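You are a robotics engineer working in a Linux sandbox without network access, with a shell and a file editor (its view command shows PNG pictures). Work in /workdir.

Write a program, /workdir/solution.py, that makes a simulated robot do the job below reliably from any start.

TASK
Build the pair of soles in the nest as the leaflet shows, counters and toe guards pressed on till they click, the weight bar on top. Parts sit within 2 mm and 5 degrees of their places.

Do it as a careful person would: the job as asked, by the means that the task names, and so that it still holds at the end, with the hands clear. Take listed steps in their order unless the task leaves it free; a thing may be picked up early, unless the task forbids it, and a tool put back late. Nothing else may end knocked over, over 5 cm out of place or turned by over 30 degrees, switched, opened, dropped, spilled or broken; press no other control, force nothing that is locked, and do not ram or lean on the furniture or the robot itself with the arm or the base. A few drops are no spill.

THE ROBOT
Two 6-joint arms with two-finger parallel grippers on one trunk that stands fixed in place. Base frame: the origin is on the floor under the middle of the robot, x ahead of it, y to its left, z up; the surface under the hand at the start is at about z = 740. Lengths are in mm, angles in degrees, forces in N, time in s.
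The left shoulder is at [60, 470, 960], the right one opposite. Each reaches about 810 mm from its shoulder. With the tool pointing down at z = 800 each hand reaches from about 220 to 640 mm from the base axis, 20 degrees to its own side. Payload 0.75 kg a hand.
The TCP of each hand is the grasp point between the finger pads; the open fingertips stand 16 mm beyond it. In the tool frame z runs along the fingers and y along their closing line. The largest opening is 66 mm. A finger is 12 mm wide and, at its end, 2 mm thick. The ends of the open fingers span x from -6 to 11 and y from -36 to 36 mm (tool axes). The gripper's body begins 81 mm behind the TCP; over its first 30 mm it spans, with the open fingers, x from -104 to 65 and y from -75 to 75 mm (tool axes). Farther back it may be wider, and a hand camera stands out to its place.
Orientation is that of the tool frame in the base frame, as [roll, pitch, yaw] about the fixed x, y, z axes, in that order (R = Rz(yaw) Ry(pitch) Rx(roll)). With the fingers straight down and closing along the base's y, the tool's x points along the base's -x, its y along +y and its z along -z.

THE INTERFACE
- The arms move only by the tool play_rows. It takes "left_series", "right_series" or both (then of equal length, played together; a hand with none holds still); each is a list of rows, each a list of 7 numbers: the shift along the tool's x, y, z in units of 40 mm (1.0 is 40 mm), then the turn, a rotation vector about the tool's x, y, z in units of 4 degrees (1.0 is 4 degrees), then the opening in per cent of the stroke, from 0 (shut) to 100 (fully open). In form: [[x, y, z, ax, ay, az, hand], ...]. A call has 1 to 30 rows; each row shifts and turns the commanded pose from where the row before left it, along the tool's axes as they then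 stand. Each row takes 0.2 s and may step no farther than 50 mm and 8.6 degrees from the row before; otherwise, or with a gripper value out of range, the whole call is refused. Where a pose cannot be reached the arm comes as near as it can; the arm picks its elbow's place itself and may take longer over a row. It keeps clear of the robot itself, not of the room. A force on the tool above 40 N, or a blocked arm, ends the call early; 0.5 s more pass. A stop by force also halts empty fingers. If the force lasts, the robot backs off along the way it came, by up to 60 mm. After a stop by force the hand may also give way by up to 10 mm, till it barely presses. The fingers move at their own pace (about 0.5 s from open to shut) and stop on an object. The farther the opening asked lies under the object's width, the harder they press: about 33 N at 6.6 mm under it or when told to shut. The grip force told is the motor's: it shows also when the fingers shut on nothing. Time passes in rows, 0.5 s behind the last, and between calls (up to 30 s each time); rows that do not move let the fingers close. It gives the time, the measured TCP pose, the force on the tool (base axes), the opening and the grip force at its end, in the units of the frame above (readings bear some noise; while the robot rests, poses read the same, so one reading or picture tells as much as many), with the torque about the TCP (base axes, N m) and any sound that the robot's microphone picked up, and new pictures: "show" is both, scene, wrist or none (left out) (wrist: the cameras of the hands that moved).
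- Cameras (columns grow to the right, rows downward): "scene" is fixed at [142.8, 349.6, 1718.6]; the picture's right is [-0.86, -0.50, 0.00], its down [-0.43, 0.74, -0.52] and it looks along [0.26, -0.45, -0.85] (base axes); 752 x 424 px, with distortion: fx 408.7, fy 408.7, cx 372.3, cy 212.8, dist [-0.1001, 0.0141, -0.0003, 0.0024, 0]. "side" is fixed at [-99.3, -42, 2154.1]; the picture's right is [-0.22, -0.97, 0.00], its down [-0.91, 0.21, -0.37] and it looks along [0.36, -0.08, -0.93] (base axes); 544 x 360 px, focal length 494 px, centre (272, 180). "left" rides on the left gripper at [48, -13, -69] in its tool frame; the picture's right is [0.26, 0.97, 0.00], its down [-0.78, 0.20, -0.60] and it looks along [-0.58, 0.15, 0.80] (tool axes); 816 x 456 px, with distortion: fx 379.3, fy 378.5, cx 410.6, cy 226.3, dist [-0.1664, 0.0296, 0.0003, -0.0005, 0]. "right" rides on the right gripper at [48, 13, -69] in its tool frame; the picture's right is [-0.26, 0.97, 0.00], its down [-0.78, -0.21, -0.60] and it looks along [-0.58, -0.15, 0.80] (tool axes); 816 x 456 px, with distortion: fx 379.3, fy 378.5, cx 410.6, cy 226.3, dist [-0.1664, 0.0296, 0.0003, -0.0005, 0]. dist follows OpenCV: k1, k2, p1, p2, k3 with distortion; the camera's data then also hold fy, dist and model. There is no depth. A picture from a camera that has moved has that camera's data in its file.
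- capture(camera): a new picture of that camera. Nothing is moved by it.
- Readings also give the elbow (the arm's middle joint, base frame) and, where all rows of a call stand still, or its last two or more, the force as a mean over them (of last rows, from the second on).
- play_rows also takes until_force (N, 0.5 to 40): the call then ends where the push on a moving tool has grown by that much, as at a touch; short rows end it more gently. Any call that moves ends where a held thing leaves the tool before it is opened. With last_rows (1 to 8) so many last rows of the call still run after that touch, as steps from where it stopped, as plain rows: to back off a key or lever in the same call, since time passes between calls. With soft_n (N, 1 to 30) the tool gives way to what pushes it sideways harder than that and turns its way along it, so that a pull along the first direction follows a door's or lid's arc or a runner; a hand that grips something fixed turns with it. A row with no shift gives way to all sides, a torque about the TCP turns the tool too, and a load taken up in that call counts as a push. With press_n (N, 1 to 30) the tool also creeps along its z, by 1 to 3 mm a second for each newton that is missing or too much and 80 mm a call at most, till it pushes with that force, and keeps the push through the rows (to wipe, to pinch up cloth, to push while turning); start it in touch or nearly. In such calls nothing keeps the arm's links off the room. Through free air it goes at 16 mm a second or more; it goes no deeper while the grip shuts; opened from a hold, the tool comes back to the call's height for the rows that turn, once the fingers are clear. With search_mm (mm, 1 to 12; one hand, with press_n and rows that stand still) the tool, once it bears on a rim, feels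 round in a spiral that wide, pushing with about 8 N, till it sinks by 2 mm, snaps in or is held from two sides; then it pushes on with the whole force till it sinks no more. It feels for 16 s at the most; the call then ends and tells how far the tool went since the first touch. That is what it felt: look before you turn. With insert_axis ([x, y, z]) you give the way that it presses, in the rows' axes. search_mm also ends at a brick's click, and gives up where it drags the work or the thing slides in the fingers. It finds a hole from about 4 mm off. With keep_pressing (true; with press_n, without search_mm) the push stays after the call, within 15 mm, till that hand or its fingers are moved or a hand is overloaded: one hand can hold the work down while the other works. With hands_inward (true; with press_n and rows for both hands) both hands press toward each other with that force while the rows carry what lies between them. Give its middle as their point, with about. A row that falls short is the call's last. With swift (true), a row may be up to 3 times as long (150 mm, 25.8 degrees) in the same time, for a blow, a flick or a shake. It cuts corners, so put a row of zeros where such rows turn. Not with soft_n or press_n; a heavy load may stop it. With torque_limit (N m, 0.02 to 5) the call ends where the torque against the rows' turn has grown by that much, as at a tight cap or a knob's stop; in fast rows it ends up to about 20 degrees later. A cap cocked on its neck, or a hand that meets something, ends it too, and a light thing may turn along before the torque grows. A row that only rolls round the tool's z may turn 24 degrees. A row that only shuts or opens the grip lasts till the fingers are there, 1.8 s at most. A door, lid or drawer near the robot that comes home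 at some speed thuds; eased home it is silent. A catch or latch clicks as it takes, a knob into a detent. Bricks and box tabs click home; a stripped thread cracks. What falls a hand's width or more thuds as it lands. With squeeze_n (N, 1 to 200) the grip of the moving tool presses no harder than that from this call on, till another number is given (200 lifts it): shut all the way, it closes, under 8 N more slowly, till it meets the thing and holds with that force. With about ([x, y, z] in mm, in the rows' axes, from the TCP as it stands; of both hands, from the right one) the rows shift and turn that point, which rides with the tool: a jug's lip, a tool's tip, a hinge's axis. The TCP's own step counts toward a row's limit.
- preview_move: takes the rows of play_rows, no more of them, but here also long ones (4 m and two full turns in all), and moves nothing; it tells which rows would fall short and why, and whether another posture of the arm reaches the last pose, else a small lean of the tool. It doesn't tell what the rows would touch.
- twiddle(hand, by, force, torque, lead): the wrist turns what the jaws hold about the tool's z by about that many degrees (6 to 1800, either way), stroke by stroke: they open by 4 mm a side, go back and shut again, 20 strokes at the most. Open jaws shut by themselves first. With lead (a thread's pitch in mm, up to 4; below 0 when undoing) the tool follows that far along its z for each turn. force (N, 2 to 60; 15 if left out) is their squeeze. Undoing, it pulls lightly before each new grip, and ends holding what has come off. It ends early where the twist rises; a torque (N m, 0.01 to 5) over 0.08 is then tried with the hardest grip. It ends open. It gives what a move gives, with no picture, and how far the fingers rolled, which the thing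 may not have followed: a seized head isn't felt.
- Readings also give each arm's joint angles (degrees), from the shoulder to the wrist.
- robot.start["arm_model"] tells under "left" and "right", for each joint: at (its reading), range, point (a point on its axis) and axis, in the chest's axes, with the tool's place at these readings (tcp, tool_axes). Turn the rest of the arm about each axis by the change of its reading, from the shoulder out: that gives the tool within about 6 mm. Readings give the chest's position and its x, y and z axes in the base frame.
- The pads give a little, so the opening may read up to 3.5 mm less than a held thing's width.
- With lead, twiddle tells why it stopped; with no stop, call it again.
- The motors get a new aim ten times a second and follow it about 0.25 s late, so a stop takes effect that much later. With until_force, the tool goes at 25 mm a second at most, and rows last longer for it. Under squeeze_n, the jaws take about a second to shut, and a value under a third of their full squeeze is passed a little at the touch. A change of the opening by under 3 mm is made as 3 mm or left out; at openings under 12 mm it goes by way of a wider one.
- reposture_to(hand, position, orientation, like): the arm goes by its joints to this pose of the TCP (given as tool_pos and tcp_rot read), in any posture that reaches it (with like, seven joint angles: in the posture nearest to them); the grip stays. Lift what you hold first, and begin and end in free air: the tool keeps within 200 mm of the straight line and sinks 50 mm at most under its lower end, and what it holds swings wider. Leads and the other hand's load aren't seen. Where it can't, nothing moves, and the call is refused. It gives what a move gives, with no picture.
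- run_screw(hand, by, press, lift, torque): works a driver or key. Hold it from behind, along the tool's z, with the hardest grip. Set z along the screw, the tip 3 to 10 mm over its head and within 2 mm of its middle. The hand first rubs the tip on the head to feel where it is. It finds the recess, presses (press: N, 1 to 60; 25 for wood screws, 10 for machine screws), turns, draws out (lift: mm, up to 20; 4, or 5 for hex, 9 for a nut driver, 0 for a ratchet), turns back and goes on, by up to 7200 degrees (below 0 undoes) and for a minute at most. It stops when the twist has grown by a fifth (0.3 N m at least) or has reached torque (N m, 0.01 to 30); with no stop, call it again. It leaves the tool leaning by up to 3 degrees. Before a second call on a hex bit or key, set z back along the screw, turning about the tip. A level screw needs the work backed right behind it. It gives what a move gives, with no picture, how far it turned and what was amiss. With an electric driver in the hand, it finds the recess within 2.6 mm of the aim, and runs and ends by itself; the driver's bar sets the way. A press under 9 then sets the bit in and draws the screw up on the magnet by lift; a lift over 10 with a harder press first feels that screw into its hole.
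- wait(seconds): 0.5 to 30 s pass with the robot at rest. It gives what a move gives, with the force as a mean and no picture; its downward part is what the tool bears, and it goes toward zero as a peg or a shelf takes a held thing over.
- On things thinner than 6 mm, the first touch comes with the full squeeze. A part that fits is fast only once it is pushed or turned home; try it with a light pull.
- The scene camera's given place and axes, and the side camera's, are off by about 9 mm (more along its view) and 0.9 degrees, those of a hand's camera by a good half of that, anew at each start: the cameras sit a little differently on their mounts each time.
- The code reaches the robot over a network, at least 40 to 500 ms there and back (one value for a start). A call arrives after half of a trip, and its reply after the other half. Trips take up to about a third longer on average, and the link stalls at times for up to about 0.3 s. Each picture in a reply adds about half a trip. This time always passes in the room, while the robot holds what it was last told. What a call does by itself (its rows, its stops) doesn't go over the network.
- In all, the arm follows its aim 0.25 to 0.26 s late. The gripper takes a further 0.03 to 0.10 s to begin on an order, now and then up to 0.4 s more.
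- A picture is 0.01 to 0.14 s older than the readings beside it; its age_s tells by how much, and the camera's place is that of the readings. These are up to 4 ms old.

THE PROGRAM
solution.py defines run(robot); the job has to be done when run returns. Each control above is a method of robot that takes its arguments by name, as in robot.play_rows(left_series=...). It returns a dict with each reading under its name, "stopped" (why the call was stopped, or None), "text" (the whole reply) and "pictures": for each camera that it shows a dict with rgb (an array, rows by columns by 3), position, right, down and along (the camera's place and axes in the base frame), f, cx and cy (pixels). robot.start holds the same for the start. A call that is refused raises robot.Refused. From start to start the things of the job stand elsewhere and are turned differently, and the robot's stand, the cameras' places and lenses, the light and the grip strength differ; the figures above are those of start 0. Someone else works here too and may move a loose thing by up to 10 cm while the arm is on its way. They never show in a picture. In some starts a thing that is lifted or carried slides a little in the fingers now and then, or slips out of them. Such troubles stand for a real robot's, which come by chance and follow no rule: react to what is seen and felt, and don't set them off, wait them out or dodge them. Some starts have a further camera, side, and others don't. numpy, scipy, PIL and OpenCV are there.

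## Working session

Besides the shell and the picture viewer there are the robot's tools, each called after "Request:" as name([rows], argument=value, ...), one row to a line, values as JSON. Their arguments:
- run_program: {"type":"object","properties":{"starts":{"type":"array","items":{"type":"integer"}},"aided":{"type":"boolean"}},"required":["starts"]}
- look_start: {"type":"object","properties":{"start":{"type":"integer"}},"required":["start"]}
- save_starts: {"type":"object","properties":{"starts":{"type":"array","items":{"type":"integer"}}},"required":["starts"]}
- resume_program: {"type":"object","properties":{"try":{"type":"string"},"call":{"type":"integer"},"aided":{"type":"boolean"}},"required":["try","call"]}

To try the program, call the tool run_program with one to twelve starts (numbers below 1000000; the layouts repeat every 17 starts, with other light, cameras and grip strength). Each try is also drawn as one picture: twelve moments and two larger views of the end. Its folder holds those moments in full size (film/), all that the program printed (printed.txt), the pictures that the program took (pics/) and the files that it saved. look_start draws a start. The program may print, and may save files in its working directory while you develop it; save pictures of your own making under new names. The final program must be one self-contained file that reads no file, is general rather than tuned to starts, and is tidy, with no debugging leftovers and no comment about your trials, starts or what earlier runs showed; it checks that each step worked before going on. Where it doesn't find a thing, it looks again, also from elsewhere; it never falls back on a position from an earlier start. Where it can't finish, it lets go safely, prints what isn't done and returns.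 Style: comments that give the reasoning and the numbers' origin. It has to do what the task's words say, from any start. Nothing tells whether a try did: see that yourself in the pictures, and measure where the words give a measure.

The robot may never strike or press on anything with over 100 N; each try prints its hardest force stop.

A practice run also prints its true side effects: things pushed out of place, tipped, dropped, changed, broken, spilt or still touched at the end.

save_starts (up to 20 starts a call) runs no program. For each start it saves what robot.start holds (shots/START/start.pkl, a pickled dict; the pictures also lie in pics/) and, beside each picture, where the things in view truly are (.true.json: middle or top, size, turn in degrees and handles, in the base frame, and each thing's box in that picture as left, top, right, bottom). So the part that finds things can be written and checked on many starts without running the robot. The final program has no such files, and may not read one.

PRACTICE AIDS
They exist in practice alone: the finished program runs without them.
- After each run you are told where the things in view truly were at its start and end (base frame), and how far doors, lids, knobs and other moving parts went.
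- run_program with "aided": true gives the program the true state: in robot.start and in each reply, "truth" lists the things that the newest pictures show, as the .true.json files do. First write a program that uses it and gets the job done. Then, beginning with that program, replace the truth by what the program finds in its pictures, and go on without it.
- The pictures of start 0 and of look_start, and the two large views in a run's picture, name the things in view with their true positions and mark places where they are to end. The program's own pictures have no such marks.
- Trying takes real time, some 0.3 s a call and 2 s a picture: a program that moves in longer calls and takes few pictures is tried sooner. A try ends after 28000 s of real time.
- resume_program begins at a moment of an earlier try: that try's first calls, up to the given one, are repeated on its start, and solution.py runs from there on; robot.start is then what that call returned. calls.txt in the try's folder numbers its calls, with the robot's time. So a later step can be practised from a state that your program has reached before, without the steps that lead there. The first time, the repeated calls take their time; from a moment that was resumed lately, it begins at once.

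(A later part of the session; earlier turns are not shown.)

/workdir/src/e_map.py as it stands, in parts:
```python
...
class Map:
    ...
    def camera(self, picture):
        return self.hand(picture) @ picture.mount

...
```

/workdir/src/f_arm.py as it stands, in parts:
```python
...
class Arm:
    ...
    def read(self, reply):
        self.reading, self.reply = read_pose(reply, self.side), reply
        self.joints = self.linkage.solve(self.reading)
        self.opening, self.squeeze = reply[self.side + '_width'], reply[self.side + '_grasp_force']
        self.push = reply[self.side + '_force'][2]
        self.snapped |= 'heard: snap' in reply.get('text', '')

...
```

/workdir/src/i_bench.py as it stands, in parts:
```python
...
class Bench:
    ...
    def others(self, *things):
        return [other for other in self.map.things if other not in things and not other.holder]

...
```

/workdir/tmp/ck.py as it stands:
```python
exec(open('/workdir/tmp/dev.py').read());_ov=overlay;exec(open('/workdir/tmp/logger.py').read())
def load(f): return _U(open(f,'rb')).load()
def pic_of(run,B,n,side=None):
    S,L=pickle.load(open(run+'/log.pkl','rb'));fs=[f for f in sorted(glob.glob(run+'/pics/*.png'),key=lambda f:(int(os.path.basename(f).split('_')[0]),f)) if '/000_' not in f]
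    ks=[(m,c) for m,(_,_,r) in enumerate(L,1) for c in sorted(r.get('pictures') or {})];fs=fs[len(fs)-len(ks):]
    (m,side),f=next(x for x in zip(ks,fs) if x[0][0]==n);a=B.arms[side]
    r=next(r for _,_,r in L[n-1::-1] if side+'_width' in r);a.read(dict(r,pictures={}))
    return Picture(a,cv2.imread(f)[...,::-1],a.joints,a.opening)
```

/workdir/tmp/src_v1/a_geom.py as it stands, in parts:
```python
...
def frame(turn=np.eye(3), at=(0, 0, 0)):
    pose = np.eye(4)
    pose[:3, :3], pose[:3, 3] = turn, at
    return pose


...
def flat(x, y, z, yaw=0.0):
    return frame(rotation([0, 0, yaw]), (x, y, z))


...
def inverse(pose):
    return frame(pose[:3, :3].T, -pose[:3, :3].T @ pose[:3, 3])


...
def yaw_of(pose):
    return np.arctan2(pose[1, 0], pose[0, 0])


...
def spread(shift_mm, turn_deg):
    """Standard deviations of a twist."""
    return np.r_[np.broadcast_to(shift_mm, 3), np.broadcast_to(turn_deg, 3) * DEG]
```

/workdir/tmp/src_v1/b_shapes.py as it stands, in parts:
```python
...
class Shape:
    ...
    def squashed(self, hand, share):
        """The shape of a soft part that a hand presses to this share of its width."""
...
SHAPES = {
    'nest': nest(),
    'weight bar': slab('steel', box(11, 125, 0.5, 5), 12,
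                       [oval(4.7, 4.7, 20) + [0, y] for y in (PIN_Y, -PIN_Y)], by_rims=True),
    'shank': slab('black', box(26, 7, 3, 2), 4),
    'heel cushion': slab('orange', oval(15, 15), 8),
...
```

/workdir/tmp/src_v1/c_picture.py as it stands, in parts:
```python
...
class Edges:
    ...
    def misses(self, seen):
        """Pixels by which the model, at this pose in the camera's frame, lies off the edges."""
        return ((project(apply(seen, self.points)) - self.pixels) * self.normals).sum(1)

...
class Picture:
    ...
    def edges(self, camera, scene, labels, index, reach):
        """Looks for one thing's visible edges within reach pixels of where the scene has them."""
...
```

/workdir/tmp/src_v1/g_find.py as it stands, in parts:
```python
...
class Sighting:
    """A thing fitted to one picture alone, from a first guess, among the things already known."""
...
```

Request:
run_program(starts=[5,6,8,9,10,13])

```text
start 5: the program ran to its end; ended at 2135 s after 811 calls; force stops 0; side effects: left insole is still touched; picture: runs/019_start5/film.png
truly, at the start (base frame, mm): left outsole middle [326.0, 109.0, 745.0], turned -94.0 degrees; left midsole middle [308.0, 215.0, 747.0], turned -89.0 degrees; heel cushion middle [504.0, 153.0, 744.0], turned -175.0 degrees; ball pad middle [652.0, 151.0, 744.0], turned 55.0 degrees; side pad middle [554.0, 177.0, 744.0], turned -125.0 degrees; shank middle [559.0, 405.0, 742.0], turned 171.0 degrees; left insole middle [368.0, 345.0, 752.0], turned -76.0 degrees; right outsole middle [299.0, -326.0, 745.0], turned -85.0 degrees; right midsole middle [291.0, -436.0, 747.0], turned -92.0 degrees; heel cushion middle [490.0, -399.0, 744.0], turned 14.0 degrees; ball pad middle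 [622.0, -486.0, 744.0], turned 57.0 degrees; side pad middle [441.0, -490.0, 744.0], turned 168.0 degrees; shank middle [545.0, -498.0, 742.0], turned 178.0 degrees; right insole middle [293.0, -523.0, 752.0], turned -90.0 degrees; weight bar middle [470.0, -105.0, 746.0], turned -90.0 degrees; left heel counter middle [530.0, 81.0, 757.0], turned 1.0 degrees
truly, at the end (base frame, mm): left outsole middle [320.0, -54.0, 753.0], turned -90.0 degrees; left midsole middle [320.0, -54.0, 759.0], turned -90.0 degrees; heel cushion middle [252.0, -55.0, 762.0], turned 149.0 degrees; ball pad middle [372.0, -70.0, 762.0], turned 91.0 degrees; side pad middle [362.0, -39.0, 762.0], turned -129.0 degrees; shank middle [307.0, -51.0, 764.0], turned 90.0 degrees; left insole middle [323.0, -55.0, 799.0], turned -90.0 degrees; right outsole middle [321.0, -156.0, 753.0], turned -90.0 degrees; right midsole middle [321.0, -156.0, 759.0], turned -90.0 degrees; heel cushion middle [253.0, -156.0, 762.0], turned 10.0 degrees; ball pad middle [372.0, -138.0, 762.0], turned 89.0 degrees; side pad middle [363.0, -171.0, 762.0], turned 170.0 degrees; shank middle [308.0, -159.0, 764.0], turned 90.0 degrees; right insole middle [293.0, -523.0, 752.0], turned -90.0 degrees; weight bar middle [470.0, -105.0, 746.0], turned -90.0 degrees; left heel counter middle [251.0, -54.0, 775.0], turned -91.0 degrees

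start 6: the program ran to its end; ended at 446 s after 135 calls; force stops 0; side effects: none; picture: runs/019_start6/film.png
truly, at the start (base frame, mm): left outsole middle [287.0, 205.0, 745.0], turned -85.0 degrees; left midsole middle [272.0, 322.0, 747.0], turned -91.0 degrees; heel cushion middle [609.0, 251.0, 744.0], turned -177.0 degrees; ball pad middle [457.0, 335.0, 744.0], turned 133.0 degrees; side pad middle [676.0, 324.0, 744.0], turned -150.0 degrees; shank middle [512.0, 523.0, 742.0], turned 149.0 degrees; left insole middle [308.0, 442.0, 752.0], turned -101.0 degrees; right outsole middle [313.0, -217.0, 745.0], turned -91.0 degrees; right midsole middle [288.0, -313.0, 747.0], turned -87.0 degrees; heel cushion middle [498.0, -185.0, 744.0], turned 151.0 degrees; ball pad middle [426.0, -336.0, 744.0], turned -119.0 degrees; side pad middle [494.0, -438.0, 744.0], turned 113.0 degrees; shank middle [411.0, -46.0, 753.0], turned 126.0 degrees; right insole middle [328.0, -417.0, 752.0], turned -96.0 degrees; weight bar middle [470.0, -5.0, 746.0], turned -90.0 degrees; left heel counter middle [507.0, 203.0, 757.0], turned 140.0 degrees
truly, at the end (base frame, mm): left outsole middle [321.0, 46.0, 753.0], turned -91.0 degrees; left midsole middle [321.0, 46.0, 759.0], turned -91.0 degrees; heel cushion middle [609.0, 251.0, 744.0], turned -177.0 degrees; ball pad middle [457.0, 335.0, 744.0], turned 133.0 degrees; side pad middle [676.0, 324.0, 744.0], turned -150.0 degrees; shank middle [471.0, 470.0, 742.0], turned 149.0 degrees; left insole middle [308.0, 442.0, 752.0], turned -101.0 degrees; right outsole middle [320.0, -55.0, 753.0], turned -89.0 degrees; right midsole middle [319.0, -55.0, 759.0], turned -90.0 degrees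; heel cushion middle [498.0, -185.0, 744.0], turned 151.0 degrees; side pad middle [494.0, -438.0, 744.0], turned 113.0 degrees; shank middle [427.0, -287.0, 742.0], turned 134.0 degrees; right insole middle [328.0, -417.0, 752.0], turned -96.0 degrees; weight bar middle [470.0, -5.0, 746.0], turned -90.0 degrees; left heel counter middle [507.0, 203.0, 757.0], turned 140.0 degrees; left toe guard middle [522.0, 99.0, 750.0], turned -88.0 degrees

start 8: the program ran to its end; ended at 607 s after 276 calls; force stops 0; side effects: none; picture: runs/019_start8/film.png
truly, at the start (base frame, mm): left outsole middle [322.0, 162.0, 745.0], turned -85.0 degrees; left midsole middle [273.0, 275.0, 747.0], turned -88.0 degrees; heel cushion middle [539.0, 152.0, 744.0], turned -48.0 degrees; ball pad middle [426.0, 456.0, 744.0], turned 22.0 degrees; side pad middle [665.0, 281.0, 744.0], turned -5.0 degrees; shank middle [358.0, 63.0, 754.0], turned -173.0 degrees; left insole middle [293.0, 363.0, 752.0], turned -90.0 degrees; right outsole middle [307.0, -285.0, 745.0], turned -89.0 degrees; right midsole middle [277.0, -384.0, 747.0], turned -88.0 degrees; heel cushion middle [670.0, -319.0, 744.0], turned -7.0 degrees; ball pad middle [564.0, -306.0, 744.0], turned 62.0 degrees; side pad middle [517.0, -255.0, 744.0], turned -101.0 degrees; shank middle [434.0, -483.0, 742.0], turned 159.0 degrees; right insole middle [293.0, -473.0, 752.0], turned -89.0 degrees; weight bar middle [476.0, -37.0, 746.0], turned -83.0 degrees; left heel counter middle [580.0, 247.0, 757.0], turned 140.0 degrees
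truly, at the end (base frame, mm): left outsole middle [321.0, -4.0, 753.0], turned -90.0 degrees; left midsole middle [321.0, -4.0, 759.0], turned -90.0 degrees; heel cushion middle [539.0, 152.0, 744.0], turned -48.0 degrees; ball pad middle [426.0, 456.0, 744.0], turned 22.0 degrees; side pad middle [665.0, 281.0, 744.0], turned -5.0 degrees; shank middle [401.0, 262.0, 742.0], turned -180.0 degrees; left insole middle [293.0, 363.0, 752.0], turned -90.0 degrees; right outsole middle [320.0, -105.0, 753.0], turned -89.0 degrees; right midsole middle [277.0, -384.0, 747.0], turned -88.0 degrees; heel cushion middle [670.0, -319.0, 744.0], turned -7.0 degrees; ball pad middle [564.0, -306.0, 744.0], turned 62.0 degrees; side pad middle [517.0, -255.0, 744.0], turned -101.0 degrees; shank middle [434.0, -483.0, 742.0], turned 159.0 degrees; right insole middle [293.0, -473.0, 752.0], turned -89.0 degrees; weight bar middle [476.0, -37.0, 746.0], turned -83.0 degrees; left heel counter middle [580.0, 247.0, 757.0], turned 140.0 degrees

start 9: the program ran to its end; ended at 539 s after 199 calls; force stops 1, the hardest at 40 N; side effects: right midsole is still touched; right shank is still touched; picture: runs/019_start9/film.png
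truly, at the start (base frame, mm): left outsole middle [281.0, 50.0, 745.0], turned -85.0 degrees; left midsole middle [265.0, 168.0, 747.0], turned -93.0 degrees; heel cushion middle [696.0, 138.0, 744.0], turned 33.0 degrees; ball pad middle [451.0, 235.0, 744.0], turned 175.0 degrees; side pad middle [425.0, 179.0, 744.0], turned 112.0 degrees; shank middle [603.0, 209.0, 742.0], turned -172.0 degrees; left insole middle [283.0, 283.0, 752.0], turned -86.0 degrees; right outsole middle [287.0, -373.0, 745.0], turned -87.0 degrees; right midsole middle [353.0, -478.0, 747.0], turned -92.0 degrees; heel cushion middle [575.0, -489.0, 744.0], turned -135.0 degrees; ball pad middle [620.0, -567.0, 744.0], turned 122.0 degrees; side pad middle [427.0, -579.0, 744.0], turned 156.0 degrees; shank middle [425.0, -364.0, 742.0], turned -47.0 degrees; right insole middle [298.0, -575.0, 752.0], turned -88.0 degrees; weight bar middle [467.0, -176.0, 746.0], turned -92.0 degrees; left heel counter middle [476.0, 72.0, 757.0], turned -135.0 degrees
truly, at the end (base frame, mm): left outsole middle [321.0, -105.0, 753.0], turned -91.0 degrees; left midsole middle [321.0, -105.0, 759.0], turned -91.0 degrees; heel cushion middle [696.0, 138.0, 744.0], turned 33.0 degrees; ball pad middle [451.0, 235.0, 744.0], turned 175.0 degrees; side pad middle [425.0, 179.0, 744.0], turned 112.0 degrees; shank middle [307.0, -101.0, 764.0], turned 89.0 degrees; left insole middle [283.0, 283.0, 752.0], turned -86.0 degrees; right outsole middle [320.0, -205.0, 753.0], turned -89.0 degrees; right midsole middle [320.0, -205.0, 759.0], turned -89.0 degrees; heel cushion middle [575.0, -489.0, 744.0], turned -135.0 degrees; ball pad middle [620.0, -567.0, 744.0], turned 122.0 degrees; side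 pad middle [427.0, -579.0, 744.0], turned 156.0 degrees; shank middle [315.0, -208.0, 768.0], turned -88.0 degrees; right insole middle [298.0, -575.0, 752.0], turned -88.0 degrees; weight bar middle [467.0, -176.0, 746.0], turned -92.0 degrees; left heel counter middle [476.0, 72.0, 757.0], turned -135.0 degrees

start 10: the program ran to its end; ended at 552 s after 221 calls; force stops 0; side effects: none; picture: runs/019_start10/film.png
truly, at the start (base frame, mm): left outsole middle [326.0, 53.0, 745.0], turned -85.0 degrees; left midsole middle [359.0, 171.0, 747.0], turned -88.0 degrees; heel cushion middle [548.0, -127.0, 744.0], turned -97.0 degrees; ball pad middle [560.0, 94.0, 744.0], turned 28.0 degrees; side pad middle [505.0, 111.0, 744.0], turned -91.0 degrees; shank middle [623.0, 99.0, 742.0], turned 74.0 degrees; left insole middle [321.0, 259.0, 752.0], turned -90.0 degrees; right outsole middle [294.0, -377.0, 745.0], turned -90.0 degrees; right midsole middle [295.0, -479.0, 747.0], turned -91.0 degrees; heel cushion middle [430.0, -410.0, 744.0], turned -120.0 degrees; ball pad middle [542.0, -334.0, 744.0], turned 103.0 degrees; side pad middle [446.0, -514.0, 744.0], turned 28.0 degrees; shank middle [469.0, -461.0, 742.0], turned 90.0 degrees; right insole middle [295.0, -566.0, 752.0], turned -91.0 degrees; weight bar middle [468.0, -141.0, 746.0], turned -89.0 degrees; left heel counter middle [598.0, 176.0, 757.0], turned 116.0 degrees
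truly, at the end (base frame, mm): left outsole middle [320.0, -104.0, 753.0], turned -89.0 degrees; left midsole middle [359.0, 171.0, 747.0], turned -88.0 degrees; heel cushion middle [548.0, -127.0, 744.0], turned -97.0 degrees; ball pad middle [560.0, 94.0, 744.0], turned 28.0 degrees; side pad middle [505.0, 111.0, 744.0], turned -91.0 degrees; shank middle [623.0, 99.0, 742.0], turned 74.0 degrees; left insole middle [321.0, 259.0, 752.0], turned -90.0 degrees; right outsole middle [294.0, -377.0, 745.0], turned -90.0 degrees; right midsole middle [295.0, -479.0, 747.0], turned -91.0 degrees; heel cushion middle [430.0, -410.0, 744.0], turned -120.0 degrees; ball pad middle [542.0, -334.0, 744.0], turned 103.0 degrees; side pad middle [446.0, -514.0, 744.0], turned 28.0 degrees; shank middle [469.0, -461.0, 742.0], turned 90.0 degrees; right insole middle [295.0, -566.0, 752.0], turned -91.0 degrees; weight bar middle [468.0, -141.0, 746.0], turned -89.0 degrees; left heel counter middle [598.0, 176.0, 757.0], turned 116.0 degrees

start 13: the program ran to its end; ended at 757 s after 300 calls; force stops 0; side effects: left midsole is still touched; left shank is still touched; picture: runs/019_start13/film.png
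truly, at the start (base frame, mm): left outsole middle [312.0, 206.0, 745.0], turned -91.0 degrees; left midsole middle [274.0, 304.0, 747.0], turned -93.0 degrees; heel cushion middle [568.0, 429.0, 744.0], turned 113.0 degrees; ball pad middle [633.0, 297.0, 744.0], turned 149.0 degrees; side pad middle [519.0, 183.0, 744.0], turned -62.0 degrees; shank middle [523.0, 279.0, 742.0], turned -120.0 degrees; left insole middle [262.0, 440.0, 752.0], turned -92.0 degrees; right outsole middle [268.0, -211.0, 745.0], turned -89.0 degrees; right midsole middle [281.0, -313.0, 747.0], turned -85.0 degrees; heel cushion middle [593.0, -257.0, 744.0], turned -174.0 degrees; ball pad middle [439.0, -313.0, 744.0], turned 43.0 degrees; side pad middle [563.0, -442.0, 744.0], turned -55.0 degrees; shank middle [579.0, -318.0, 742.0], turned 62.0 degrees; right insole middle [288.0, -414.0, 752.0], turned -91.0 degrees; weight bar middle [470.0, -5.0, 746.0], turned -90.0 degrees; left heel counter middle [430.0, 373.0, 757.0], turned 169.0 degrees
truly, at the end (base frame, mm): left outsole middle [320.0, 46.0, 753.0], turned -90.0 degrees; left midsole middle [321.0, 46.0, 759.0], turned -90.0 degrees; heel cushion middle [568.0, 429.0, 744.0], turned 113.0 degrees; ball pad middle [633.0, 297.0, 744.0], turned 149.0 degrees; side pad middle [519.0, 183.0, 744.0], turned -62.0 degrees; shank middle [313.0, 50.0, 768.0], turned -91.0 degrees; left insole middle [262.0, 440.0, 752.0], turned -92.0 degrees; right outsole middle [320.0, -56.0, 753.0], turned -90.0 degrees; right midsole middle [321.0, -56.0, 759.0], turned -90.0 degrees; heel cushion middle [593.0, -257.0, 744.0], turned -174.0 degrees; ball pad middle [439.0, -313.0, 744.0], turned 43.0 degrees; side pad middle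 [563.0, -442.0, 744.0], turned -55.0 degrees; shank middle [579.0, -318.0, 742.0], turned 62.0 degrees; right insole middle [288.0, -414.0, 752.0], turned -91.0 degrees; weight bar middle [470.0, -5.0, 746.0], turned -90.0 degrees; left heel counter middle [430.0, 373.0, 757.0], turned 169.0 degrees
```

```bash
cd /workdir; for s in 5 6 8 9 10 13; do echo "== $s"; grep -E "SETBACK|RESULT.*False|MISSING|Stopped|Error|hunt|doubt|##" runs/019_start$s/out.txt | cut -c1-200 | head -40; done
```

```text
== 5
 103   350 RESULT midsole left False
 137   437 RESULT midsole right False
   ## heard: snap
   ## heard: snap
   ## heard: snap
   ## heard: snap
 480  1322 SETBACK the hand does not settle
 512  1401 SETBACK the hand does not settle
 545  1482 SETBACK the hand does not settle
 576  1559 SETBACK the hand does not settle
 608  1638 SETBACK the hand does not settle
 664  1773 SETBACK the hand does not settle
 698  1861 SETBACK the hand does not settle
 731  1942 SETBACK the hand does not settle
 764  2024 SETBACK the hand does not settle
 811  2134 SETBACK the hand does not settle
Stopped at the left insole: the hand does not settle
== 6
  69   258   doubt (28, 52)
  87   306   doubt (27, 165)
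 126   404   hunt shank 3 [414.62 805.53 734.47]
 126   404 SETBACK it is not where it was
 129   419   hunt shank 3 [534.94 886.71 756.8 ]
 129   419 SETBACK no arm can take the shank
 132   432   hunt shank 3 [691.41 966.39 747.42]
 132   432 SETBACK no arm can take the shank
 132   432   hunt shank 0 False
 132   432   hunt shank 0 False
 135   446   hunt shank 2 [416.9   -1.45 796.27]
 135   446 SETBACK no arm can take the shank
 135   446 SETBACK no free way there
 135   446 SETBACK no free way there
 135   446 SETBACK no free way there
 135   446 SETBACK no free way there
 135   446 SETBACK no free way there
 135   446 SETBACK no free way there
Stopped at the left shank: no free way there
== 8
  95   272 RESULT outsole right False
 119   311 RESULT outsole right False
 141   352 RESULT outsole right False
 163   392 RESULT outsole right False
 186   433 RESULT outsole right False
 206   468 RESULT outsole right False
 258   578 SETBACK the arm fell short
 260   581 SETBACK the arm fell short
 262   584 SETBACK the arm fell short
 264   587 SETBACK the arm fell short
 266   591 SETBACK the arm fell short
 268   594 SETBACK the arm fell short
 270   597 SETBACK the arm fell short
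 272   600 SETBACK the arm fell short
 274   603 SETBACK the arm fell short
 276   607 SETBACK the arm fell short
Stopped at the right midsole: the arm fell short
== 9
 178   502   doubt (23, 44)
 183   509   doubt (23, 44)
   ## stopped stopped in row 7 (right hand): the force on the tool passed its limit at 40 N (the readings are from after the stop); the commanded pose is now the measured one
 190   526 SETBACK stopped in row 7 (right hand): the force on the tool passed its limit at 40 N (the readings are from after the stop); the commanded pose is now the measured one
 191   528 SETBACK there is no room to set it down
 192   529 SETBACK there is no room to set it down
 193   530 SETBACK there is no room to set it down
 194   532 SETBACK there is no room to set it down
 195   533 SETBACK there is no room to set it down
 196   535 SETBACK there is no room to set it down
 197   536 SETBACK there is no room to set it down
 198   538 SETBACK there is no room to set it down
 199   539 SETBACK there is no room to set it down
Stopped at the right shank: there is no room to set it down
== 10
  54   204 RESULT outsole left False
  68   236 RESULT outsole left False
  90   278 RESULT outsole left False
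 111   320 RESULT outsole left False
 129   358 RESULT outsole left False
 145   393 RESULT outsole left False
 172   445 RESULT outsole left False
 185   476 RESULT outsole left False
 198   507 RESULT outsole left False
 221   551 RESULT outsole left False
Stopped at the left outsole: it does not sit
== 13
  67   232 RESULT outsole left False
 140   393 RESULT midsole left False
 154   426 RESULT midsole left False
 197   527 RESULT midsole right False
 211   560 RESULT midsole right False
 216   578 SETBACK the fingers did not find it
 232   611 RESULT midsole right False
 238   627   doubt (19, 217)
 264   686   doubt (24, 44)
 291   744 SETBACK the hand does not settle
 292   745 SETBACK there is no room to set it down
 293   746 SETBACK there is no room to set it down
 294   748 SETBACK there is no room to set it down
 295   750 SETBACK there is no room to set it down
 296   751 SETBACK there is no room to set it down
 297   753 SETBACK there is no room to set it down
 298   754 SETBACK there is no room to set it down
 299   756 SETBACK there is no room to set it down
 300   757 SETBACK there is no room to set it down
Stopped at the left shank: there is no room to set it down
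```

```bash
cd /workdir && sed -n 20,140p runs/019_start5/out.txt | cut -c1-170
```

```text
  34   141 outsole left [329.48 108.5  740.23] cost 4.77 left -20.0
  35   177  view (74, 82) [-0.5  -1.03  0.   -0.    0.    0.06] [328.9  107.52 740.24]
  36   180  view (64, 66) [-0.04  0.04 -0.    0.   -0.   -0.02] [328.86 107.56 740.24]
  36   180    servo [0.74 0.47] 0.9 1.37
  38   184    dip -1.21 -0.1
  39   187  grip 38.4 51.0 13.8 [ 0.83  0.11 -0.23] 1.0
  41   192  held (26, 29) [ 0.05 -0.71 -0.46 -0.02  0.57 -0.68] 36.0 [ 0.14 -0.35  0.04 -0.08  0.03  0.05]
  41   192    servo [-0.56 -2.41] 3.14 2.83
  42   195    servo [-0.83 -0.86] 1.25 -1.63
  43   197    servo [ 0.24 -0.38] 0.47 -1.85
  44   197  held (28, 28) [ 0.21  0.3  -0.27 -0.74 -0.56  0.15] 36.0 [ 0.05 -0.34  0.01 -0.15 -0.01 -0.05]
  44   197    servo [-0.02 -0.66] 1.25 -2.79
  45   201    servo [ 0.95 -0.29] 1.07 -0.71
  46   203    servo [ 0.71 -0.3 ] 0.87 -0.5
  47   204    servo [-0.79  0.49] 1.61 -0.04
  48   206    servo [-0.65  0.39] 0.95 0.03
  49   208    servo [-0.22  0.57] 0.61 0.1
  50   208  held (29, 29) [ 0.51  0.08 -0.11 -0.66  0.04 -0.01] 36.0 [ 0.15 -0.22  0.2  -0.11  0.   -0.03]
  50   208    servo [-0.64  0.43] 0.8 -0.43
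  51   211    servo [-0.04 -0.28] 0.73 -0.76
  52   211  held (30, 30) [ 0.36  0.1  -0.13 -0.29  0.09  0.06] 36.0 [ 0.04 -0.25  0.03 -0.04  0.01 -0.01]
  52   211    servo [-0.42 -0.25] 0.87 -0.97
  52   211   let go (np.float64(1.0561933057947452), np.float64(6.750980733715892)) [ 0.44  0.47  5.92 -0.96  0.25  0.26]
  53   213   opened [-1.49 -0.06  0.54]
  57   231   after (166, 229) (np.float64(1.1542920953542326), np.float64(1.7140991982438436)) [-0.51 -0.52  1.25 -0.65 -0.02 -0.28] [323.41 -55.87 749.24]
  57   231 RESULT outsole left True
  57   231 outsole right [ 303.17 -326.82  740.25] cost 1.52 right 0.0
  58   235  view (93, 95) [-0.3   0.41 -0.01 -0.01  0.01 -0.04] [ 302.84 -326.43  740.24]
  59   238  view (95, 98) [-0.03  0.01  0.   -0.    0.    0.11] [ 302.81 -326.43  740.24]
  59   238    servo [-1.5 -0.5] 1.74 0.62
  60   240    servo [-0.94 -0.27] 1.14 0.68
  62   244    dip 0.29 0.8
  63   246  grip 43.9 51.0 6.4 [ 0.35 -0.98  0.69] 0.2
  65   252  held (52, 71) [ 0.65 -0.79 -0.84 -3.07 -0.71 -1.38] 36.4 [-0.07  0.13 -0.17  0.03  0.01  0.06]
  65   252    servo [-1.36  3.47] 6.38 7.75
  66   255    servo [0.12 0.02] 0.37 -1.35
  67   255  held (68, 72) [ 0.42 -0.07 -0.42 -0.16  0.21  0.07] 36.4 [ 0.2   0.23 -0.29  0.01  0.02  0.06]
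  67   255    servo [ 0.08 -0.04] 0.41 -2.01
  68   258    servo [-0.21  2.03] 2.2 -0.93
  69   260    servo [0.33 0.55] 0.65 -0.99
  70   260  held (69, 72) [ 0.42 -0.05 -0.3  -0.1   0.14  0.04] 36.4 [ 0.16  0.22 -0.2  -0.01  0.04  0.06]
  70   260    servo [-0.03  0.54] 0.56 -1.67
  70   260   let go (np.float64(0.8855594813427453), np.float64(5.25670942725958)) [ 0.2  -0.74  4.78 -0.05  0.27  0.07]
  71   262   opened [-0.33  1.55  2.66]
  74   273   after (179, 221) (np.float64(1.8176908456339793), np.float64(1.274391378846758)) [ 0.21  0.03  0.49 -0.96  0.23  1.02] [ 324.08 -156.07  748.51]
  74   273 RESULT outsole right True
  74   273 midsole left [310.91 214.45 739.96] cost 4.08 left -10.0
  76   282  view (212, 212) [ 0.29  0.12  0.01 -0.   -0.   -0.02] [311.19 214.58 739.97]
  77   285  view (215, 225) [ 0.19 -0.06  0.    0.   -0.    0.05] [311.39 214.52 739.97]
  77   285    servo [-0.34  2.08] 2.11 2.38
  78   288    servo [0.24 0.92] 0.97 1.1
  80   292  grip 41.5 41.8 15.0 [0.91 0.69 1.1 ] 1.4
  82   298  held (162, 162) [-0.45 -0.33 -0.4  -0.11 -0.27 -0.58] 41.5 [-0.02  0.12  0.13 -0.01 -0.    0.  ]
  82   298    servo [-0.9  -2.95] 3.59 2.81
  83   301    servo [ 0.07 -2.24] 2.56 -3.23
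  84   304    servo [ 0.51 -2.12] 2.36 -3.81
  85   306    servo [0.04 0.59] 0.62 -1.8
  86   308    servo [-0.82 -0.13] 0.83 -1.76
  87   310    servo [0.19 0.52] 0.7 -1.64
  88   312    servo [-0.02 -0.45] 0.49 -1.4
  89   312  held (163, 163) [ 0.05  0.11  0.26  0.74 -0.15 -0.12] 41.5 [ 0.04  0.12  0.4  -0.01 -0.01 -0.  ]
  89   312    servo [-0.05 -0.58] 0.74 -1.77
  90   315    servo [-0.04 -1.98] 2.06 -3.92
  91   317    servo [ 0.26 -1.27] 1.36 -3.59
  92   320    servo [-1.06 -0.24] 1.18 -1.48
  93   322    servo [-0.06 -0.13] 0.25 -2.01
  94   324    servo [-0.48 -1.5 ] 1.6 -2.15
  95   326    servo [-0.99  0.61] 1.46 0.7
  96   328    servo [ 0.09 -0.86] 1.03 0.0
  97   330    servo [-0.53  0.45] 0.77 0.91
  98   330  held (164, 164) [-0.01 -0.01  0.08  0.15 -0.05 -0.06] 41.5 [-0.02  0.23  0.27 -0.02 -0.    0.01]
  98   330    servo [-0.57  0.3 ] 0.66 0.95
  98   330   let go (np.float64(0.7433079733795289), np.float64(10.06603220237605)) [ 0.53 -0.88  9.87  0.19 -0.06 -0.01]
  99   333   opened [-0.09  0.5   0.71]
 103   350   after (582, 582) (np.float64(2.355925595441028), np.float64(0.16710067595113287)) [-2.34 -0.08 -0.55  1.23  0.17 -0.02] [323.21 -56.25 752.21]
 103   350 RESULT midsole left False
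 103   350 midsole left [323.21 -56.25 752.21] cost 0.0 right 0.0
 104   354  view (239, 239) [ 0.22  0.03 -0.16  0.1  -0.06 -0.01] [323.44 -56.23 752.05]
 105   357  view (242, 242) [ 0.53 -0.07 -0.08  0.04 -0.01  0.08] [323.96 -56.29 751.98]
 105   357    servo [-0.68 -0.5 ] 0.94 -1.22
 107   362  grip 41.8 41.8 14.9 [ 0.5  -0.25  0.93] 0.4
 109   366  held (218, 231) [-0.35 -0.19 -0.64  0.98  0.02 -0.51] 41.5 [-0.35 -0.16  0.06  0.01  0.02 -0.03]
 109   366    servo [0.09 2.17] 3.39 9.78
 110   369    servo [-0.78  2.34] 2.84 -3.24
 111   371    servo [0.71 0.79] 1.55 -2.41
 112   374    servo [-0.21  0.29] 0.61 -0.92
 113   375    servo [0.24 0.09] 0.32 -1.03
 114   375  held (223, 231) [-0.01 -0.01 -0.03 -0.01 -0.01 -0.03] 41.5 [ 0.08  0.12  0.2  -0.02 -0.03 -0.04]
 114   375    servo [ 0.77 -0.14] 0.83 -0.94
 115   378    servo [-0.55  0.17] 0.71 -1.18
 116   380    servo [-0.31 -0.03] 0.33 -0.92
 117   380  held (222, 231) [ 0.03 -0.02 -0.04 -0.05 -0.01 -0.01] 41.5 [-0.01 -0.02  0.07  0.01 -0.03 -0.05]
 117   380    servo [-0.51  0.21] 0.58 -0.94
 117   380   let go (np.float64(0.5394475793338652), np.float64(8.191271092480747)) [ 0.5  -0.37  7.91 -0.25 -0.11 -0.02]
 118   383   opened [1.1  0.38 1.39]
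 121   393   after (536, 536) (np.float64(1.261463534042336), np.float64(0.01761551458480426)) [ 0.6  -0.01 -0.39  0.74  0.04  0.61] [324.1  -55.25 751.77]
 121   393 RESULT midsole left True
 121   393 midsole right [ 294.81 -437.13  739.98] cost 0.01 right 0.0
 122   399  view (223, 223) [-0.41  0.32  0.01 -0.   -0.   -0.09] [ 294.41 -436.8   739.99]
 123   402  view (229, 230) [-0.01 -0.16  0.02  0.   -0.01  0.05] [ 294.4  -436.96  740.01]
 123   402    servo [-5.09 -1.42] 5.41 1.92
 124   405    servo [-2.42 -0.9 ] 2.75 0.37
 125   407    servo [-0.48 -0.81] 1.07 0.39
 127   411  grip 41.5 41.8 15.2 [1.13 0.04 0.92] 4.8
 129   417  held (204, 207) [ 0.44  0.14  0.15 -0.03 -0.54 -0.06] 41.5 [-0.33 -0.33  0.66  0.02 -0.08 -0.05]
 129   417    servo [-0.81  6.76] 7.07 7.01
 130   420    servo [-0.65  2.98] 3.27 -1.82
 131   422    servo [-0.69  0.52] 0.9 -1.6
 132   424    servo [-0.11 -0.46] 0.52 -1.06
 133   424  held (206, 208) [-0.02  0.03  0.02 -0.02  0.05  0.04] 41.5 [-0.25 -0.43  0.27  0.05 -0.1   0.01]
 133   424    servo [ 0.04 -0.2 ] 0.21 -0.62
 133   424   let go (np.float64(0.7363354935876988), np.float64(8.316385902007255)) [-0.34  0.77  8.28 -0.03  0.01  0.01]
 134   426   opened [ 2.72 -0.97  1.39]
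 137   437   after (512, 513) (np.float64(3.1013835957617055), np.float64(6.520316179214433)) [-2.31  0.84  3.69  2.95  1.18  0.62] [ 321.94 -155.46  755.61]
 137   437 RESULT midsole right False
 137   437 midsole right [ 321.94 -155.46  755.61] cost 0.0 right 0.0
 138   442  view (160, 160) [-0.15  0.08  0.07  0.15  0.11 -0.12] [ 321.79 -155.38  755.68]
 139   445  view (166, 166) [ 0.02  0.05 -0.08  0.12  0.04  0.04] [ 321.8  -155.33  755.6 ]
 139   445    servo [-1.58 -2.17] 2.78 0.57
 140   447    servo [-0.29  0.85] 0.91 -0.01
 142   451  grip 42.2 41.8 15.3 [-0.64 -0.17 -0.25] 0.6
```

```bash
cd /workdir && cat tmp/m.py; python tmp/m.py tmp/a.png 2 1 0 runs/019_start5/o/00{52,57,74,98}.jpg runs/019_start5/o/01{03,33}.jpg
```

```text
import sys,cv2,numpy as np
# usage: m.py out cols scale rot files...
out,cols,sc,rot=sys.argv[1],int(sys.argv[2]),float(sys.argv[3]),int(sys.argv[4])
ims=[cv2.imread(f) for f in sys.argv[5:]]
h,w=ims[0].shape[:2]
R=[]
for f,i in zip(sys.argv[5:],ims):
    if rot: i=i[::-1,::-1]
    i=cv2.resize(i,(int(w*sc),int(h*sc)),interpolation=cv2.INTER_CUBIC if sc>1 else cv2.INTER_AREA)
    cv2.putText(i,f.split('/')[-1][:-4],(5,15),0,0.5,(0,255,255),1)
    R.append(i)
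while len(R)%cols: R.append(R[0]*0)
cv2.imwrite(out,np.vstack([np.hstack(R[i:i+cols]) for i in range(0,len(R),cols)]))
```

View /workdir/tmp/a.png

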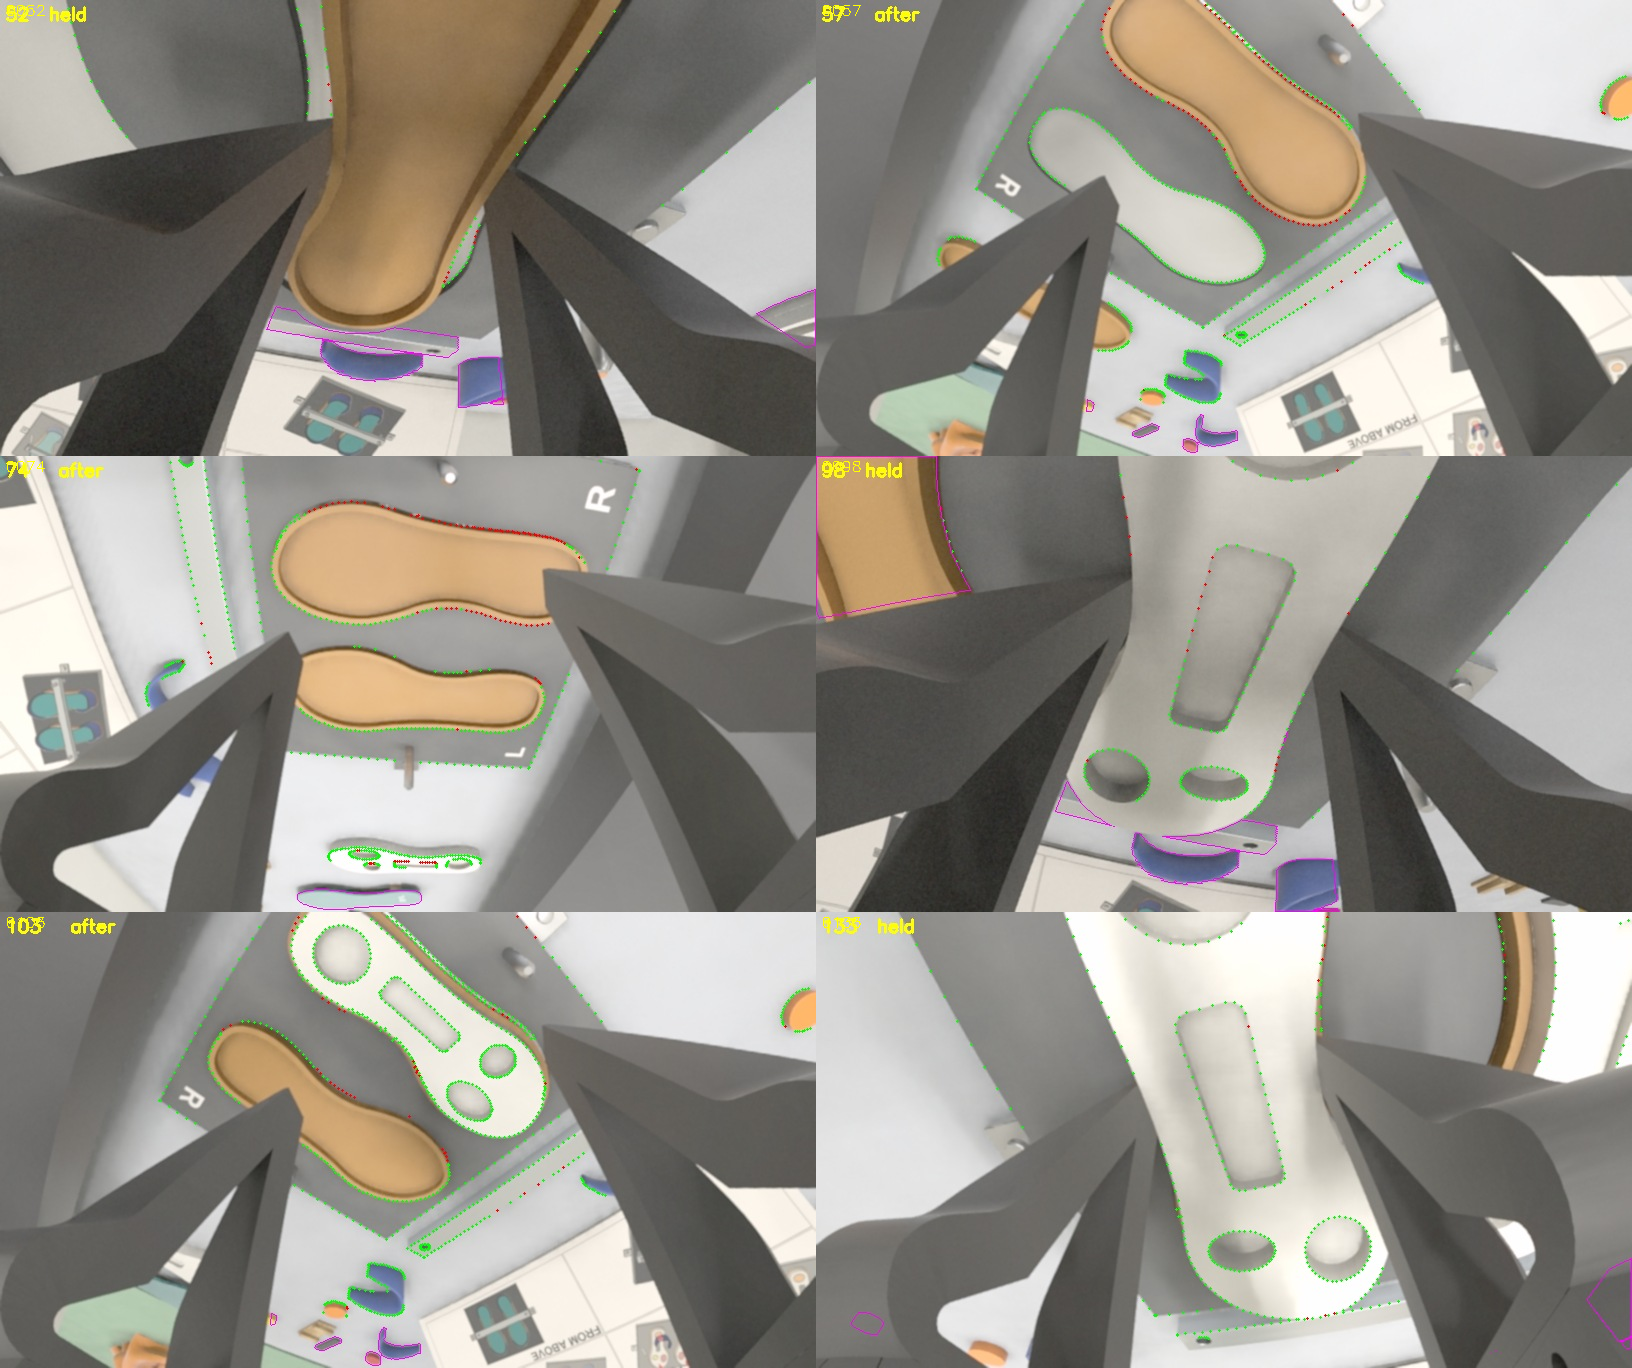

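```bash
cd /workdir && cat > tmp/w2.py <<'EOF'
exec(open('/workdir/tmp/ck.py').read())
def width_fit(B,pics,t):
    out=[]
    for sh in (1.02,1.0,.98,.96,.94,.92):
        v0=t.value
        t.shape=SHAPES[t.name].squashed(frame(),sh)
        r=[]
        for p in pics:
            s=Sighting(p,B.map.camera(p),t,flat(*v0[:2,3],748.2,yaw_of(v0)),spread((3,3,.01),(.01,.01,3)),B.others())
            r.append((s.hits,s.edges.expected,round(float(np.abs(s.edges.misses(inverse(B.map.camera(p))@s.pose)).mean()),2)))
        out.append((sh,r))
    t.shape=SHAPES[t.name];return out
for run,ck,ns,name in [('runs/019_start5','0057',(55,57),'left outsole'),('runs/019_start5','0074',(73,74),'left outsole'),('runs/019_start5','0074',(73,74),'right outsole'),('runs/019_start5','0103',(102,103),'right outsole')]:
    B=load(glob.glob(f'{run}/ck/{ck}*')[0]);t=next(p for p in B.parts if p.name==name)
    S,L=pickle.load(open(run+'/log.pkl','rb'));ns=[m for m in range(ns[0]-1,ns[1]+1) if L[m-1][2].get('pictures')]
    pics=[pic_of(run,B,n) for n in ns];print(run,ck,name,ns)
    for r in width_fit(B,pics,t): print('  ',r)
EOF
python tmp/w2.py; grep -E "after|RESULT" runs/019_start10/out.txt | cut -c1-200
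```

```text
runs/019_start5 0057 left outsole [56, 57]
   (1.02, [(76, 122, 0.84), (57, 106, 1.47)])
   (1.0, [(79, 124, 1.06), (100, 107, 0.82)])
   (0.98, [(84, 124, 0.97), (103, 107, 0.29)])
   (0.96, [(99, 124, 0.61), (101, 109, 0.8)])
   (0.94, [(98, 125, 0.5), (60, 109, 1.46)])
   (0.92, [(81, 125, 0.98), (43, 109, 0.74)])
runs/019_start5 0074 left outsole [73, 74]
   (1.02, [(26, 67, 1.23), (63, 71, 0.12)])
   (1.0, [(21, 67, 1.89), (63, 67, 0.14)])
   (0.98, [(26, 67, 1.81), (79, 115, 0.56)])
   (0.96, [(45, 66, 0.97), (71, 115, 0.31)])
   (0.94, [(39, 66, 0.9), (65, 115, 0.49)])
   (0.92, [(37, 65, 0.79), (64, 115, 0.29)])
runs/019_start5 0074 right outsole [73, 74]
   (1.02, [(103, 106, 1.14), (69, 117, 0.82)])
   (1.0, [(104, 105, 0.27), (72, 116, 1.58)])
   (0.98, [(103, 105, 0.65), (91, 116, 0.93)])
   (0.96, [(64, 105, 1.31), (94, 115, 0.55)])
   (0.94, [(41, 104, 1.41), (86, 115, 0.82)])
   (0.92, [(10, 104, 1.59), (52, 115, 1.36)])
runs/019_start5 0103 right outsole [102, 103]
   (1.02, [(42, 46, 1.0), (76, 90, 0.85)])
   (1.0, [(45, 45, 0.28), (84, 99, 0.55)])
   (0.98, [(45, 45, 0.63), (98, 114, 0.52)])
   (0.96, [(38, 46, 0.8), (94, 114, 0.58)])
   (0.94, [(34, 46, 0.7), (80, 114, 0.81)])
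   (0.92, [(29, 46, 0.72), (64, 114, 0.96)])
  54   204   after (185, 231) (np.float64(1.7359581635012342), np.float64(1.8298575301027995)) [-0.3  -0.16  0.72 -1.62  0.   -0.87] [ 316.25 -102.79  748.81]
  54   204 RESULT outsole left False
  68   236   after (179, 218) (np.float64(0.8692919620018131), np.float64(4.818063940622437)) [ 0.04 -0.49  1.62 -3.91 -0.58 -0.22] [ 316.66 -103.18  749.73]
  68   236 RESULT outsole left False
  90   278   after (181, 225) (np.float64(0.3897584773132515), np.float64(1.8648601496814763)) [ 0.13 -0.24  0.62 -1.89  0.03 -0.06] [ 316.71 -102.96  748.74]
  90   278 RESULT outsole left False
 111   320   after (180, 217) (np.float64(1.1750741822987978), np.float64(3.6352091679769956)) [ 0.78 -0.12  1.33 -2.71 -0.49 -0.37] [ 317.41 -102.88  749.48]
 111   320 RESULT outsole left False
 129   358   after (181, 219) (np.float64(1.0622792008636657), np.float64(2.4858770613896013)) [-0.2  -0.18  0.99 -1.67 -0.37 -0.49] [ 316.42 -102.95  749.16]
 129   358 RESULT outsole left False
 145   393   after (179, 218) (np.float64(1.0305423914982723), np.float64(2.4383645411510315)) [ 0.58 -0.32  0.86 -1.85 -0.34 -0.29] [ 317.22 -103.13  749.05]
 145   393 RESULT outsole left False
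 172   445   after (180, 218) (np.float64(1.5057079694608955), np.float64(2.817672119305371)) [ 0.09 -0.29  0.97 -2.2  -0.37 -0.71] [ 316.71 -103.05  749.17]
 172   445 RESULT outsole left False
 185   476   after (178, 218) (np.float64(1.0861998548700516), np.float64(3.081952160226706)) [ 0.9  -0.23  1.12 -2.16 -0.5  -0.15] [ 317.51 -102.98  749.34]
 185   476 RESULT outsole left False
 198   507   after (180, 220) (np.float64(0.3888897202383593), np.float64(2.449741501672065)) [-0.3   0.1   0.87 -1.77 -0.39 -0.07] [ 316.29 -102.68  749.1 ]
 198   507 RESULT outsole left False
 221   551   after (178, 219) (np.float64(0.8715213747953813), np.float64(4.03587588155051)) [-0.16  0.19  1.46 -3.03 -0.56  0.37] [ 316.47 -102.67  749.68]
 221   551 RESULT outsole left False
```

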